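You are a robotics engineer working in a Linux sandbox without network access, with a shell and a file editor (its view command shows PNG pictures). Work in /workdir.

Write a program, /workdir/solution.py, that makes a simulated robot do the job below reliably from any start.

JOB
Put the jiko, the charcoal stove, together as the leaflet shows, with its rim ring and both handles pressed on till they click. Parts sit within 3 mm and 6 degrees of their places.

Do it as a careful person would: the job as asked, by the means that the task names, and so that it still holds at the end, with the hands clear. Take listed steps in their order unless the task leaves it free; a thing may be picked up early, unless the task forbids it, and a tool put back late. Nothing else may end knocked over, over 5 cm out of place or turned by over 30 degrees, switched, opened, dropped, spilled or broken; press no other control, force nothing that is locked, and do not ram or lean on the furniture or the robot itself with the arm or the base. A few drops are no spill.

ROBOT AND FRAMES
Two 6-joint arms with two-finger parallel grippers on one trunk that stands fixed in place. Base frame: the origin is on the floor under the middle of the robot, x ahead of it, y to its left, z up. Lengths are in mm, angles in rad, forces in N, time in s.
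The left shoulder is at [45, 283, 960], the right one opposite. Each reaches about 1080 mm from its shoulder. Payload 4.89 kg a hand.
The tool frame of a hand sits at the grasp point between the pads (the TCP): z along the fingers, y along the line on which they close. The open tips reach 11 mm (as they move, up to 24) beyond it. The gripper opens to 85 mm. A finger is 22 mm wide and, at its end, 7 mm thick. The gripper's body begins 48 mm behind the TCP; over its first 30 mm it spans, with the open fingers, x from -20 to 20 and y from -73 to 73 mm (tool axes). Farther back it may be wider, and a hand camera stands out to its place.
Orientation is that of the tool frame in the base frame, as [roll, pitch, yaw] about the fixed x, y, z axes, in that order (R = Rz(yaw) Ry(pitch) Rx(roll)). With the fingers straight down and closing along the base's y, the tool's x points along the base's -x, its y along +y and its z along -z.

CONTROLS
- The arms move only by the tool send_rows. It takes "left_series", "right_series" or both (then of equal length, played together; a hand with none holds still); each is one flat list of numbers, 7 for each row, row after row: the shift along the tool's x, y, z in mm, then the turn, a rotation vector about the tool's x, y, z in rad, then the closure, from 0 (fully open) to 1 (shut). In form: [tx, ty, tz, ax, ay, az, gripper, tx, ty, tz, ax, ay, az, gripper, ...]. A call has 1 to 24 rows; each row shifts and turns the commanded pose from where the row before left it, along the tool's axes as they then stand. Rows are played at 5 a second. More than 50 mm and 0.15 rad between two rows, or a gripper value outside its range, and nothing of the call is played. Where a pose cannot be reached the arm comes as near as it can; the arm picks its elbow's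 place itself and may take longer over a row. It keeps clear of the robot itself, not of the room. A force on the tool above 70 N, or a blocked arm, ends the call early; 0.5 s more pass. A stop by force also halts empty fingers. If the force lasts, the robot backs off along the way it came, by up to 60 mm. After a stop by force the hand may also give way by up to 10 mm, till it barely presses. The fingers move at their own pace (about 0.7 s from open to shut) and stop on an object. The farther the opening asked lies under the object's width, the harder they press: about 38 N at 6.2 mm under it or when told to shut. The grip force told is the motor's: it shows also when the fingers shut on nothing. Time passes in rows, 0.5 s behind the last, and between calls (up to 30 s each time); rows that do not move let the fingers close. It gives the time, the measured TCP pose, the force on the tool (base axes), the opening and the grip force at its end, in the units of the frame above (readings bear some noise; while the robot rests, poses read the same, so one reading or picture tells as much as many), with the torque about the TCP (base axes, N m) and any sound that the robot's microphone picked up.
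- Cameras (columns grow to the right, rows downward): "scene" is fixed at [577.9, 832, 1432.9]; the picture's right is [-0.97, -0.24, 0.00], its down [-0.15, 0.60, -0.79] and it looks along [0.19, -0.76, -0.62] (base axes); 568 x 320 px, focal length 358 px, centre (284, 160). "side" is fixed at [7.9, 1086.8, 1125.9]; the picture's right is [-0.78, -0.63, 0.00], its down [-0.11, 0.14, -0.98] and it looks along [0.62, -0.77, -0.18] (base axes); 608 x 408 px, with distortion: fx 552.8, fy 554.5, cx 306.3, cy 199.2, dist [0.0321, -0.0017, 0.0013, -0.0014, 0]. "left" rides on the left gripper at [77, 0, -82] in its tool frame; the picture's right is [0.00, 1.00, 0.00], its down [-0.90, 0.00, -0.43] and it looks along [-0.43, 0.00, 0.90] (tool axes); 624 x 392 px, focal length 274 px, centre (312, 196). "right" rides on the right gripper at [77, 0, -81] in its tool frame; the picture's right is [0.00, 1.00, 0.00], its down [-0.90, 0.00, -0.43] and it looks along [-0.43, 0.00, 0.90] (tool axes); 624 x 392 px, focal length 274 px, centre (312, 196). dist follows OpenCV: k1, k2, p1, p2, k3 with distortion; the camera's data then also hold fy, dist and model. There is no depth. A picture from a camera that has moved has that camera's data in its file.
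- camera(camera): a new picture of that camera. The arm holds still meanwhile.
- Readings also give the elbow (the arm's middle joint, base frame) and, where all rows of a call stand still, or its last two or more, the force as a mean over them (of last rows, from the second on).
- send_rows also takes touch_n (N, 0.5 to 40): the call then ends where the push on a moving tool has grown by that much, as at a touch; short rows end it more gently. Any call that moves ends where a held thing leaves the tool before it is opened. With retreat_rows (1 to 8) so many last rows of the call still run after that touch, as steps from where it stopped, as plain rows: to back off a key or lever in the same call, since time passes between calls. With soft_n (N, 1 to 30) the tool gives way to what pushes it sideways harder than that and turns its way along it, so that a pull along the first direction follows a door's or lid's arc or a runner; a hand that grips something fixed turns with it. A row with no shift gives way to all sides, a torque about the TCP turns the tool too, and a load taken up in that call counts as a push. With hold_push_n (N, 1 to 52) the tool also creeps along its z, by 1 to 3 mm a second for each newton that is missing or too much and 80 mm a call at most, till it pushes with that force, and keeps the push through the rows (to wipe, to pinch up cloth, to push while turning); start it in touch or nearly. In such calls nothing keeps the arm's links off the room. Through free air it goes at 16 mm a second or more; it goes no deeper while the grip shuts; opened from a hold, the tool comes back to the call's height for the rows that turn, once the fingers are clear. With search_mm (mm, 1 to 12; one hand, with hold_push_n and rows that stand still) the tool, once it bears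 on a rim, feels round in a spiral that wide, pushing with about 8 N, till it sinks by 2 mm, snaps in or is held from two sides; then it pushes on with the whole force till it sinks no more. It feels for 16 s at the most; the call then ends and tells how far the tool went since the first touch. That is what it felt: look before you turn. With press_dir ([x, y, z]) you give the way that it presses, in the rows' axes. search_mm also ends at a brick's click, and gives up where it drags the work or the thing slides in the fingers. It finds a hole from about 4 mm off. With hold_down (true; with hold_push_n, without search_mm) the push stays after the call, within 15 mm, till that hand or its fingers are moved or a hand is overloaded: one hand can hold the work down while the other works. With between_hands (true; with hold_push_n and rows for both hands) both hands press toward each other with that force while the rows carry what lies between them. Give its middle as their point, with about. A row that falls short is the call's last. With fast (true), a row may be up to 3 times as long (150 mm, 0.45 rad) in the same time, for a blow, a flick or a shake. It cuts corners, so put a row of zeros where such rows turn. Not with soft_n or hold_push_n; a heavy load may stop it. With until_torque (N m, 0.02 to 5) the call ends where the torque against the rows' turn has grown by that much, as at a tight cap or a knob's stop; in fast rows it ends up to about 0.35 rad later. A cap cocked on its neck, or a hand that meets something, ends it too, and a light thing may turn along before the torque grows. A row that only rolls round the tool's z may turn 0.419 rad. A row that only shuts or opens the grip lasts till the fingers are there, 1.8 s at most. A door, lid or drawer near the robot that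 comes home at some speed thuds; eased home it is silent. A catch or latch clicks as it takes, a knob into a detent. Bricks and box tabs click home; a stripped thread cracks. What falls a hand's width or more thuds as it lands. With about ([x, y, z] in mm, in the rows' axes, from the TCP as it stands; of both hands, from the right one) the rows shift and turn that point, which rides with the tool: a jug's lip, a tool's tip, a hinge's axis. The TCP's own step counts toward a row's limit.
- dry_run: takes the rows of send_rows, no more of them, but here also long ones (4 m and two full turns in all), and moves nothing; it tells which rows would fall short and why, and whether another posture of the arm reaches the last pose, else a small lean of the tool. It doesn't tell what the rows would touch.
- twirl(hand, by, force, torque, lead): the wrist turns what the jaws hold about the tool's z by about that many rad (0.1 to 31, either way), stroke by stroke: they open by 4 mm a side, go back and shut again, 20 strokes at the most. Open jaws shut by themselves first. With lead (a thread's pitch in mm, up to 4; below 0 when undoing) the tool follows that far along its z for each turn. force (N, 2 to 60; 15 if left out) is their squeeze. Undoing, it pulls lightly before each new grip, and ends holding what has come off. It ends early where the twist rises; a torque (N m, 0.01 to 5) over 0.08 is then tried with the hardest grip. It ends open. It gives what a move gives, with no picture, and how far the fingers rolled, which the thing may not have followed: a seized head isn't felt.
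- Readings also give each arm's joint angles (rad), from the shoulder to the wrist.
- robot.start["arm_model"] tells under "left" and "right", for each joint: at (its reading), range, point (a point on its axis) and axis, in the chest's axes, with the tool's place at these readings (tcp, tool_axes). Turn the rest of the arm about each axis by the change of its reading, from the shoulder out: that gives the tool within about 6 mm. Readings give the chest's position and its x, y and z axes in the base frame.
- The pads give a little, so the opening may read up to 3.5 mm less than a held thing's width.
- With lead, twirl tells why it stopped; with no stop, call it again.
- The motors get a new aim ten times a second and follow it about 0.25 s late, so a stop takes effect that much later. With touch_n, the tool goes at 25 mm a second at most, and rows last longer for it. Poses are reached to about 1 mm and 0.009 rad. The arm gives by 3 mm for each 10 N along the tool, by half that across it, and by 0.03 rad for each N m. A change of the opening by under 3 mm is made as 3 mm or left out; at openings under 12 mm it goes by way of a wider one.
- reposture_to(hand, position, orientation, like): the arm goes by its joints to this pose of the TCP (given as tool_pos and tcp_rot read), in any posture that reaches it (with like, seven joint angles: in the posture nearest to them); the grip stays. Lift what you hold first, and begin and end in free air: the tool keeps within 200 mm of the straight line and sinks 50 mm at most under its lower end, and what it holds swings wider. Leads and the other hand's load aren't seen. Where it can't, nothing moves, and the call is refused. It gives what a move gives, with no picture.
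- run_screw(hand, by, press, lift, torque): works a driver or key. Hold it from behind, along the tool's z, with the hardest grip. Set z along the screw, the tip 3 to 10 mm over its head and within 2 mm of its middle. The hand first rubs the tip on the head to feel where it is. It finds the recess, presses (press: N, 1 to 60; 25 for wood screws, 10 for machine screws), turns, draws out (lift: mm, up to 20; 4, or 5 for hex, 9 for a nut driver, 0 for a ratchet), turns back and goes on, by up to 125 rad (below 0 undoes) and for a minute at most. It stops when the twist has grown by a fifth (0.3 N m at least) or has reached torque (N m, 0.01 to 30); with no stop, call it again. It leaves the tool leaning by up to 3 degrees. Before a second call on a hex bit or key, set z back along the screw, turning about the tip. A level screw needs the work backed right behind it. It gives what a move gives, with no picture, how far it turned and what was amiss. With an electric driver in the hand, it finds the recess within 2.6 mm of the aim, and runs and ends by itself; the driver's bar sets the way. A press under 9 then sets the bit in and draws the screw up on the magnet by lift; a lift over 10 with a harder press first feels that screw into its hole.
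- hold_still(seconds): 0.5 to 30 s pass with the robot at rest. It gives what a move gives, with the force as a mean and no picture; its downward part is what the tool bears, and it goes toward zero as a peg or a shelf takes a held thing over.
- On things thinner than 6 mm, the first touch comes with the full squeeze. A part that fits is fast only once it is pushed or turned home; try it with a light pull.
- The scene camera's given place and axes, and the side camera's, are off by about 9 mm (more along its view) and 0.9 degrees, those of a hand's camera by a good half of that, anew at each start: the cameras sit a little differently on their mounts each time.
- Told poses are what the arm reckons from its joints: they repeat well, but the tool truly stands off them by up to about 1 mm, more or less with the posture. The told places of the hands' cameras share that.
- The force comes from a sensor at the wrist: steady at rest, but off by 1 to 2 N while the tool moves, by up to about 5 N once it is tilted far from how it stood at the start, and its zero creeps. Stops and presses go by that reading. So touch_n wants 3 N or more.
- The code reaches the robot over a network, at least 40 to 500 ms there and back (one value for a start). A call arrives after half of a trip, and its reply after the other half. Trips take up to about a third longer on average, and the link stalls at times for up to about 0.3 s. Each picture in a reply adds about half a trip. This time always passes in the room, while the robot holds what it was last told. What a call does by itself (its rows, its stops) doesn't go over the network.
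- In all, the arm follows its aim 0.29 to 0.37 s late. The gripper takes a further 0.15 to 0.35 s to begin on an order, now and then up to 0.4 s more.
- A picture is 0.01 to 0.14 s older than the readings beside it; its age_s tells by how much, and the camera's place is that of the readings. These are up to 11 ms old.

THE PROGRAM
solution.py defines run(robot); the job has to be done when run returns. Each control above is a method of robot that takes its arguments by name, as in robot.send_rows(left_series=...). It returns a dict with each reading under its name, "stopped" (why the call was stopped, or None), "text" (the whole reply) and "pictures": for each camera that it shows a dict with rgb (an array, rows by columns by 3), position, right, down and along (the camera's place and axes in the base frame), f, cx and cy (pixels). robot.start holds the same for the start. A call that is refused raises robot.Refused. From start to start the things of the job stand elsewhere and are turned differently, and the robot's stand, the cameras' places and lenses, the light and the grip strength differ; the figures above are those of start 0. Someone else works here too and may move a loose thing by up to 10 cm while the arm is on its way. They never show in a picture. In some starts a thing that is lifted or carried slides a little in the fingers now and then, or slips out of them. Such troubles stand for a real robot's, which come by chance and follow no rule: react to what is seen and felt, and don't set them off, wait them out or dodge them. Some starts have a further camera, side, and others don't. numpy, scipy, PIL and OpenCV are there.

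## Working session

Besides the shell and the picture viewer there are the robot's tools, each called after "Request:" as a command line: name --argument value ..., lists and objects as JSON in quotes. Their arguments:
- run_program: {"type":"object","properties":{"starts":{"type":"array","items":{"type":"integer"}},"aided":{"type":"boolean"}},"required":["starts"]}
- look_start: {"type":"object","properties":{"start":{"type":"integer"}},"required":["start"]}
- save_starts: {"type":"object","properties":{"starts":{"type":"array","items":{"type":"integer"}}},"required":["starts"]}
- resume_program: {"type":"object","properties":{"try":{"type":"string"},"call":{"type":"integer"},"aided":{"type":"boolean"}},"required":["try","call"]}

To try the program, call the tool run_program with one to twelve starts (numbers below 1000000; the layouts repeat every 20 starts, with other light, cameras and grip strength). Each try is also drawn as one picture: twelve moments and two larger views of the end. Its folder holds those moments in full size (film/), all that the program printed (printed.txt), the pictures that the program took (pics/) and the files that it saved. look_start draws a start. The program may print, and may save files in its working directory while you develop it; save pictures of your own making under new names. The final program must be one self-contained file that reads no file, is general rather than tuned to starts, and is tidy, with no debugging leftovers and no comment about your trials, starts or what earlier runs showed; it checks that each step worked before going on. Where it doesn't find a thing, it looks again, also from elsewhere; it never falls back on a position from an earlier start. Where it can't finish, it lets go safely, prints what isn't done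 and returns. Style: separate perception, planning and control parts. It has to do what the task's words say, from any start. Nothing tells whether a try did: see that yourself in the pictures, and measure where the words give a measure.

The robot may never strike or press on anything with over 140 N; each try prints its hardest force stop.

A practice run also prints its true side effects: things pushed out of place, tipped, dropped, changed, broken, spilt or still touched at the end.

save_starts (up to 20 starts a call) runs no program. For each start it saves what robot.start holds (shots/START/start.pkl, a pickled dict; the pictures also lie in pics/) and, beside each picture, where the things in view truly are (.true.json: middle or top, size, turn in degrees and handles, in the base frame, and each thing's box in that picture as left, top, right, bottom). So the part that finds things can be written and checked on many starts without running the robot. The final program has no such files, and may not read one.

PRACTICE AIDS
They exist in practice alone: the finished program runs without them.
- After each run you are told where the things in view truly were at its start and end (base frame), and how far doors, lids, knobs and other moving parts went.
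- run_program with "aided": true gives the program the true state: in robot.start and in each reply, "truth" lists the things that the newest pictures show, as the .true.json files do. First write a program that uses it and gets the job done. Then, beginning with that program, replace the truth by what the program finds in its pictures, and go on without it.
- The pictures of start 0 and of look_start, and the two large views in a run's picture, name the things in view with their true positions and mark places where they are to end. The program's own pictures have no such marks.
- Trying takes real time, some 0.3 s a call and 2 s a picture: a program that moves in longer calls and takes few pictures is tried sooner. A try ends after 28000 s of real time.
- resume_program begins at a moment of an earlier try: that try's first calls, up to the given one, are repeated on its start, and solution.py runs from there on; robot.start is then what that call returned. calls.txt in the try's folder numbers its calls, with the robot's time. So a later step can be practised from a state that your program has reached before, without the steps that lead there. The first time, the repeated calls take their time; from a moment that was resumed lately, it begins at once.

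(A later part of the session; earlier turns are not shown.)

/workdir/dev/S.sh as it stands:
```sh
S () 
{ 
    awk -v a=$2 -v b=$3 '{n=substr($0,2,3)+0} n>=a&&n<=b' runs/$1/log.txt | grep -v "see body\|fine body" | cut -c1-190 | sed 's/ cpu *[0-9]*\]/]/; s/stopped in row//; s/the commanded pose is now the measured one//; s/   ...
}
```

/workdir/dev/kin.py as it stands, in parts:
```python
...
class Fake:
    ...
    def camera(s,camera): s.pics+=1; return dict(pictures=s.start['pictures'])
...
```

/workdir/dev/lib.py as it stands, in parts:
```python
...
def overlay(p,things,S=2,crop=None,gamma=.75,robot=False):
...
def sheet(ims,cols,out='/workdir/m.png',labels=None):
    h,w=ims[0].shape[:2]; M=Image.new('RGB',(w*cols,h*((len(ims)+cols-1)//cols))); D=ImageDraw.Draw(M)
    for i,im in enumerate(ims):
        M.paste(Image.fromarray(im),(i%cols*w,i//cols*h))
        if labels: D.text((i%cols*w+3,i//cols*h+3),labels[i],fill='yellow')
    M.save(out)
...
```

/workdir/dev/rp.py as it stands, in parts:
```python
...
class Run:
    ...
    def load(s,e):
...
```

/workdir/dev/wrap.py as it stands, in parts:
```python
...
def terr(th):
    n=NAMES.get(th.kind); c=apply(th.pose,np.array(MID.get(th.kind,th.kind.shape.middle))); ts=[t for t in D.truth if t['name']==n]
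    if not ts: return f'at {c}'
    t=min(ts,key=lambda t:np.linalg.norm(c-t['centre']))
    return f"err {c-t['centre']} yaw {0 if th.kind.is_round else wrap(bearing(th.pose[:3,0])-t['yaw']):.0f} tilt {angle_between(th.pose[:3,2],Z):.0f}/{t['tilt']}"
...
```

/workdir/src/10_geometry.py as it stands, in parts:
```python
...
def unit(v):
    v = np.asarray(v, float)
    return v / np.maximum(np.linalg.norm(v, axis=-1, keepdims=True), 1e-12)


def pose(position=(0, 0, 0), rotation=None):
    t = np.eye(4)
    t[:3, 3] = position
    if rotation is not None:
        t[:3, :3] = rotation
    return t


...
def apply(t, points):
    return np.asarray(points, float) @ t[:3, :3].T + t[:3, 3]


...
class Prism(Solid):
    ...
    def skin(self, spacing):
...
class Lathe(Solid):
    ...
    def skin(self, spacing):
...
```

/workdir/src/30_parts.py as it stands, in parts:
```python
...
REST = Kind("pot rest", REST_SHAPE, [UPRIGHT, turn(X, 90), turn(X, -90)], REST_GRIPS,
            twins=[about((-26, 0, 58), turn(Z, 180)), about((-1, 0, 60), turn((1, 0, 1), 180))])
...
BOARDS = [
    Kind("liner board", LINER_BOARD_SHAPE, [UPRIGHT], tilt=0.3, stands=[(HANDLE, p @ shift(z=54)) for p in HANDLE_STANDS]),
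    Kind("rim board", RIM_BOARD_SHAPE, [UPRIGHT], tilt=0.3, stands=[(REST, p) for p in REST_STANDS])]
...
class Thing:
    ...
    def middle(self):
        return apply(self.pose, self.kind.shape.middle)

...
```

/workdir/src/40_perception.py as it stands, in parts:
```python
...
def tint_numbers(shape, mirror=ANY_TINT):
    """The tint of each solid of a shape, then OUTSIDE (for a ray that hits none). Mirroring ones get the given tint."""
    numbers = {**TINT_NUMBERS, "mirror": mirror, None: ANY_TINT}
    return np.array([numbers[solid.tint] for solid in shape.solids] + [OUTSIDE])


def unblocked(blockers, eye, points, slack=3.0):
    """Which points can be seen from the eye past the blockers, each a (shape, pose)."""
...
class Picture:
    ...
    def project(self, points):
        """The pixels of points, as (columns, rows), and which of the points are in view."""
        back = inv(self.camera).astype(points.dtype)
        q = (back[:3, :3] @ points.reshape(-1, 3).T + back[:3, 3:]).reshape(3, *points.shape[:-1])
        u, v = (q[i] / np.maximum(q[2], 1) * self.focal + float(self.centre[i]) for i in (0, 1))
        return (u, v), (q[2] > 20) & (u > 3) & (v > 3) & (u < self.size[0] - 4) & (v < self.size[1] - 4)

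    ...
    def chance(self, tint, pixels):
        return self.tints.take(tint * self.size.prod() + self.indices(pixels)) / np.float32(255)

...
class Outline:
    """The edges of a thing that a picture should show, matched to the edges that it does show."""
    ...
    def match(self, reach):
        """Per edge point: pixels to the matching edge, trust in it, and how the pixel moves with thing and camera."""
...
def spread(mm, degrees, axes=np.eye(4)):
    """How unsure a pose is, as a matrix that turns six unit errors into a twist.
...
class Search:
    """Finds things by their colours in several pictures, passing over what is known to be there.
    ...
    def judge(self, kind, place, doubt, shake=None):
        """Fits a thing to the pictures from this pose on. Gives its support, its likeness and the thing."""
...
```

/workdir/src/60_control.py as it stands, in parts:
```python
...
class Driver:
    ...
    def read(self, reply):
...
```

View /workdir/m.png

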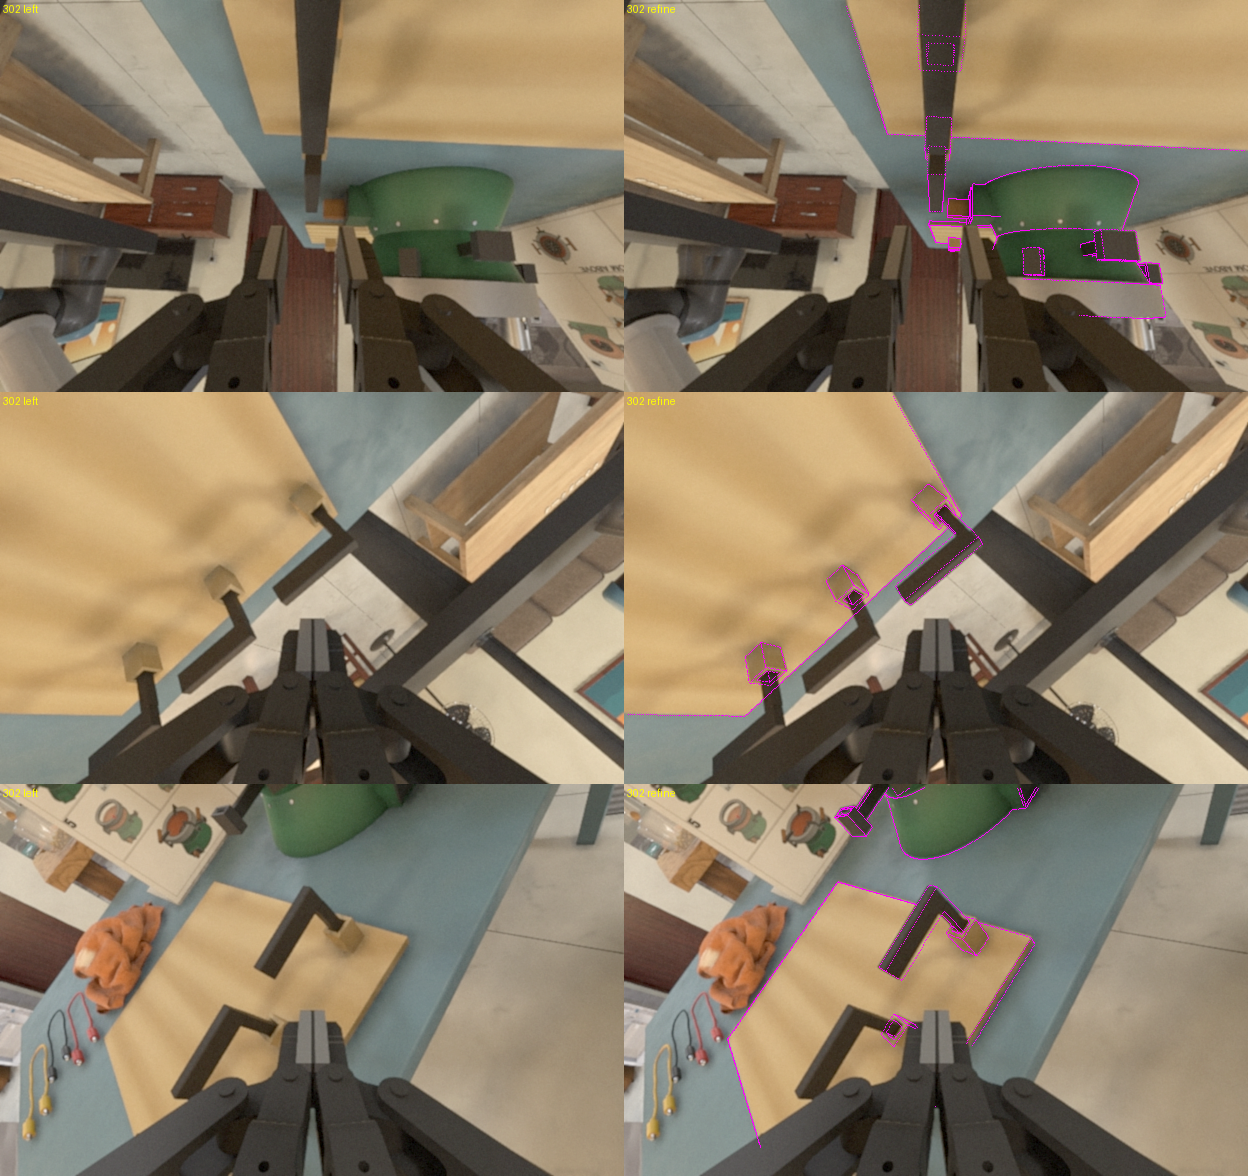

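```bash
cd /workdir; . dev/S.sh; for n in 200 202 203 204 205 206 207 208 209 213; do echo $n; S 015_start$n 0 75 | grep -E "found (pot|handle|ash|rim board)|survey" | cut -d']' -f2- ; done
```

```text
200
 survey 
 found rim board 774/0.94 err [-0.7 0.7 -0. ] yaw 0 tilt 0/0
 found ash pan 473/0.87 err [-1.4 -0.5 -0. ] yaw -0 tilt 1/0
 found pot rest 113/0.61 err [ 0.9 0.4 -2.2] yaw -1 tilt 2/1
 found pot rest 94/0.52 err [ 0.2 0.3 -2.3] yaw -1 tilt 2/1
 found pot rest 78/0.55 err [-0. 0.2 -2.4] yaw -0 tilt 1/1
 found handle 127/0.86 err [-0.3 0.4 -1.1] yaw -175 tilt 81/81
 found handle 86/0.88 err [-0. 0.7 -1.5] yaw 9 tilt 82/81
202
 survey 
 found rim board 929/0.92 err [-0.8 1. 0.2] yaw -0 tilt 0/0
 found ash pan 278/0.85 err [-2.2 -0.5 -0.7] yaw 0 tilt 1/0
 found handle 108/0.87 err [-1.3 0.1 -1.5] yaw -5 tilt 82/82
 found handle 104/0.94 err [-0.6 -0.1 -2. ] yaw 1 tilt 70/71
 survey 
 found pot rest 81/0.52 err [-0.8 2.9 -2.7] yaw 150 tilt 88/1
203
 survey 
 found rim board 849/0.94 err [-0.7 0.3 5.1] yaw 0 tilt 0/0
 found ash pan 352/0.84 err [ 0.7 -1.2 0.4] yaw -1 tilt 9/9
 found pot rest 64/0.66 err [-0.8 0.7 -0.1] yaw 0 tilt 1/1
 found pot rest 64/0.68 err [-1.3 0.5 -1.4] yaw 1 tilt 2/1
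 found pot rest 63/0.59 err [-0.5 0.3 -0.8] yaw 1 tilt 2/1
 found handle 149/0.90 err [-0.2 -0.1 0.4] yaw 1 tilt 82/81
 found handle 125/0.86 err [-0.6 -0.6 -0.1] yaw 179 tilt 82/81
204
 survey 
 found rim board 941/0.96 err [0. 0.8 2. ] yaw 0 tilt 0/0
 found ash pan 402/0.89 err [-1.7 -0.1 1.2] yaw 0 tilt 0/0
 found pot rest 123/0.83 err [-0.3 0.5 -0.8] yaw 0 tilt 2/1
 found pot rest 104/0.86 err [-0.7 0.2 -0.4] yaw 1 tilt 2/1
 found pot rest 92/0.68 err [-0.2 0.6 -0.8] yaw 0 tilt 2/1
 found handle 133/0.89 err [ 0.3 -0.1 0.4] yaw 173 tilt 82/81
 found handle 121/0.87 err [0.4 0.5 0. ] yaw 0 tilt 3/3
205
 survey 
 found rim board 872/0.95 err [-0.6 0.7 -1.1] yaw -0 tilt 0/0
 found ash pan 296/0.84 err [-1.5 -0.1 -0.4] yaw 0 tilt 1/0
 found pot rest 140/0.70 err [ 0.1 0.6 -1.7] yaw -1 tilt 2/1
 found pot rest 109/0.64 err [ 0.4 0.3 -1.7] yaw -1 tilt 2/1
 found pot rest 101/0.78 err [-0.4 -0.1 -2. ] yaw -0 tilt 2/1
 found handle 159/0.89 err [ 0.8 -0.1 -0.3] yaw -176 tilt 78/77
 found handle 139/0.88 err [-0.6 -0.4 -1. ] yaw 3 tilt 83/81
206
 survey 
 found rim board 815/0.95 err [-0.1 -0.4 1.4] yaw 0 tilt 0/0
 found ash pan 349/0.86 err [-1.3 0. 0.2] yaw -0 tilt 1/0
 found pot rest 82/0.58 err [-0.4 0.1 -2.7] yaw 0 tilt 1/1
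 found pot rest 61/0.51 err [ 0.2 0. -3.7] yaw -0 tilt 1/1
 found pot rest 61/0.58 err [-0.7 2.3 -1.2] yaw 141 tilt 88/1
 found handle 156/0.90 err [-0.8 -0.5 -0.3] yaw 172 tilt 81/81
 found handle 126/0.81 err [-0.4 -0.1 0.1] yaw 176 tilt 74/74
207
 survey 
 found rim board 916/0.96 err [ 0. -0.5 2. ] yaw -0 tilt 0/0
 found ash pan 319/0.92 err [ 0.6 -3.3 0.6] yaw 1 tilt 7/6
 found pot rest 141/0.72 err [ 0.5 -0.3 -1. ] yaw -1 tilt 2/1
 found pot rest 126/0.80 err [ 0.7 -0.4 -0.6] yaw -1 tilt 1/1
 found pot rest 118/0.68 err [ 0.5 -0.6 -1. ] yaw -1 tilt 2/1
 found handle 137/0.91 err [ 0.9 -1.7 -0.5] yaw -179 tilt 81/81
 found handle 132/0.86 err [ 0.3 -1.6 0.9] yaw 179 tilt 75/74
208
 survey 
 found rim board 935/0.93 err [ 0.4 -0.3 3.6] yaw 0 tilt 0/0
 found ash pan 354/0.92 err [-0.4 0.4 0.6] yaw 0 tilt 0/0
 found pot rest 141/0.72 err [ 1. -0.3 -0.7] yaw 0 tilt 1/1
 found pot rest 117/0.61 err [ 0.8 -0.3 -0.8] yaw -0 tilt 3/1
 found pot rest 110/0.67 err [ 0.4 0.2 -0.7] yaw 0 tilt 1/1
 found handle 117/0.88 err [ 0.3 0.1 -0.2] yaw 180 tilt 72/73
 found handle 115/0.89 err [ 0. -0.6 0.7] yaw 0 tilt 0/0
209
 survey 
 found rim board 839/0.97 err [-1. 0.1 2.3] yaw -0 tilt 0/0
 found ash pan 452/0.90 err [-1.9 0.1 0.6] yaw 0 tilt 0/0
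 found pot rest 114/0.85 err [-0.8 -0.1 -0.2] yaw -0 tilt 1/1
 found pot rest 110/0.71 err [-0.4 -0.2 0.2] yaw 0 tilt 2/1
 found pot rest 93/0.66 err [-0.9 -0.2 -0.1] yaw -0 tilt 2/1
 found handle 192/0.94 err [ 0.1 -0.6 -0.4] yaw -174 tilt 81/81
 found handle 149/0.89 err [ 0.3 -0.3 0.3] yaw -15 tilt 84/81
213
 survey 
 found rim board 913/0.94 err [-0. 0.9 6. ] yaw 0 tilt 0/0
 found ash pan 361/0.80 err [ 0.7 -1.2 2. ] yaw -0 tilt 1/0
 found pot rest 97/0.69 err [-0.9 0. 0.5] yaw 0 tilt 2/1
 found pot rest 79/0.64 err [-1. -0.1 0.4] yaw 1 tilt 2/1
 found pot rest 75/0.58 err [ 0.1 -0.1 0.6] yaw 1 tilt 2/1
 found handle 98/0.88 err [ 0.3 -0.3 2. ] yaw 0 tilt 1/0
 found handle 80/0.73 err [ 1. -0.1 1.9] yaw -0 tilt 56/55
```

```bash
cd /workdir; cat > dev/x3.py <<'E'
exec(open('/workdir/dev/rp.py').read())
def parts(thing,pictures,others):
    shape = thing.kind.shape
    points, normals, which = shape.skin(shape.radius / 14)
    tints = tint_numbers(shape)[which]
    points, normals = apply(thing.pose, points), normals @ thing.pose[:3, :3].T
    blockers = [(shape, thing.pose)] + [(o.kind.shape, o.pose) for o in others if o is not thing]
    out=[]
    for picture in pictures:
        outline = Outline(picture, thing, others)
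        if len(outline.points) <= 3: continue
        offset, trust = outline.match(2.5)[:2]
        met = (np.abs(offset) < 1) & (trust > 0.1)
        eye = picture.camera[:3, 3]; pixels, seen = picture.project(points); facing = (unit(eye - points) * normals).sum(axis=1)
        seen &= (facing > 0.1) & (tints >= 0); seen[seen] = unblocked(blockers + picture.robot, eye, points[seen], 1.0)
        if seen.any(): out.append((picture,f'{met[~outline.is_crease].mean():.2f}({(~outline.is_crease).sum()})/{picture.chance(np.maximum(tints, 0), pixels)[seen].mean():.2f}'))
    return out
if __name__=='__main__':
  ims=[]
  for n in (202,200,206):
    r=Run(f'015_start{n}'); e=[e for e in r.log if e['name']=='look_for'][0]; w,a,ps=r.load(e)
    s=Search(ps,w.things,w.table,w.top)
    b=[t for t in w.things if t.kind is BOARDS[1]][0]
    for i,(k,p) in enumerate(b.kind.stands):
        sup,sh,t=s.judge(REST,b.pose@p,spread(3,3))
        o=parts(t,ps,w.things); print(n,f'{sup:.0f}/{sh:.2f}',terr(t),[x[1] for x in o])
        if i==1:
            for p,_ in o[:6]: ims+= [overlay(p,[t],4,(t.middle,(200,200)),.7).copy()]
            for p,_ in o[:6]:
                u,v=np.array(p.project(t.middle[None])[0])[:,0].astype(int); u=np.clip(u,25,599); v=np.clip(v,25,367)
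                PAL=np.array([(0,120,160),(230,220,60),(255,130,0),(220,0,0),(0,200,0),(255,255,255),(70,0,120)])
                ims.append(cv2.resize((np.einsum('khw,kc->hwc',p.tints/255,PAL)).astype(np.uint8)[v-25:v+25,u-25:u+25],None,fx=4,fy=4,interpolation=0))
  sheet(ims,6)
E
python dev/x3.py
```

```text
202 58/0.44 err [-0.1  1.2 -3.2] yaw -1 tilt 2/1 ['0.66(29)/0.36', '0.77(22)/0.08', '0.67(33)/0.34', '0.71(34)/0.44', '0.80(50)/0.19', '0.93(41)/0.12', '0.75(8)/0.12', '0.91(35)/0.28', '0.94(35)/0.33']
202 52/0.42 err [-0.3  1.4 -3.3] yaw -1 tilt 1/1 ['0.66(29)/0.43', '0.71(21)/0.05', '0.66(29)/0.38', '0.73(15)/0.27', '0.68(41)/0.40', '0.80(35)/0.23', '0.82(39)/0.11', '0.72(29)/0.31', '0.91(35)/0.30', '0.97(34)/0.36']
202 67/0.50 err [-0.4  0.5 -3.2] yaw -0 tilt 2/1 ['0.79(24)/0.59', '1.00(38)/0.23', '0.33(12)/0.37', '0.65(37)/0.37', '0.55(42)/0.41', '0.93(42)/0.60', '0.80(41)/0.05', '0.79(34)/0.32', '0.91(34)/0.22', '1.00(29)/0.33']
200 78/0.55 err [ 0.   0.3 -2.2] yaw -0 tilt 1/1 ['0.98(41)/0.34', '0.97(37)/0.48', '0.89(35)/0.47', '0.95(42)/0.37', '0.98(42)/0.08', '0.81(42)/0.31', '0.80(35)/0.32']
200 92/0.52 err [ 0.2  0.3 -2.1] yaw -1 tilt 2/1 ['0.89(36)/0.37', '0.94(31)/0.31', '0.76(33)/0.50', '0.93(30)/0.46', '0.92(50)/0.38', '0.98(42)/0.04', '0.76(37)/0.18', '0.74(35)/0.34']
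200 114/0.61 err [ 0.8  0.6 -2. ] yaw -1 tilt 2/1 ['0.86(29)/0.58', '0.94(31)/0.67', '0.80(30)/0.59', '0.94(17)/0.52', '1.00(41)/0.50', '0.94(50)/0.49', '1.00(42)/0.01', '0.70(27)/0.33', '0.73(37)/0.16', '0.71(34)/0.38']
206 55/0.62 err [-1.1 -1.  -3. ] yaw 1 tilt 1/1 ['0.73(41)/0.38', '0.81(36)/0.37', '0.63(35)/0.47', '0.78(27)/0.37', '0.93(40)/0.55', '0.83(35)/0.57', '0.91(33)/0.42']
206 62/0.52 err [ 0.3  0.2 -3.2] yaw -0 tilt 1/1 ['0.66(35)/0.36', '0.80(30)/0.27', '0.64(33)/0.41', '0.76(17)/0.47', '0.78(50)/0.25', '0.82(39)/0.56', '0.90(10)/0.23', '0.88(33)/0.49', '0.85(33)/0.39']
206 82/0.59 err [-0.4  0.1 -2.5] yaw 0 tilt 1/1 ['0.71(28)/0.50', '0.84(31)/0.48', '0.63(30)/0.49', '0.80(15)/0.56', '0.56(41)/0.47', '0.72(50)/0.44', '0.75(40)/0.19', '0.97(32)/0.58', '0.94(35)/0.44', '0.94(34)/0.44']
```

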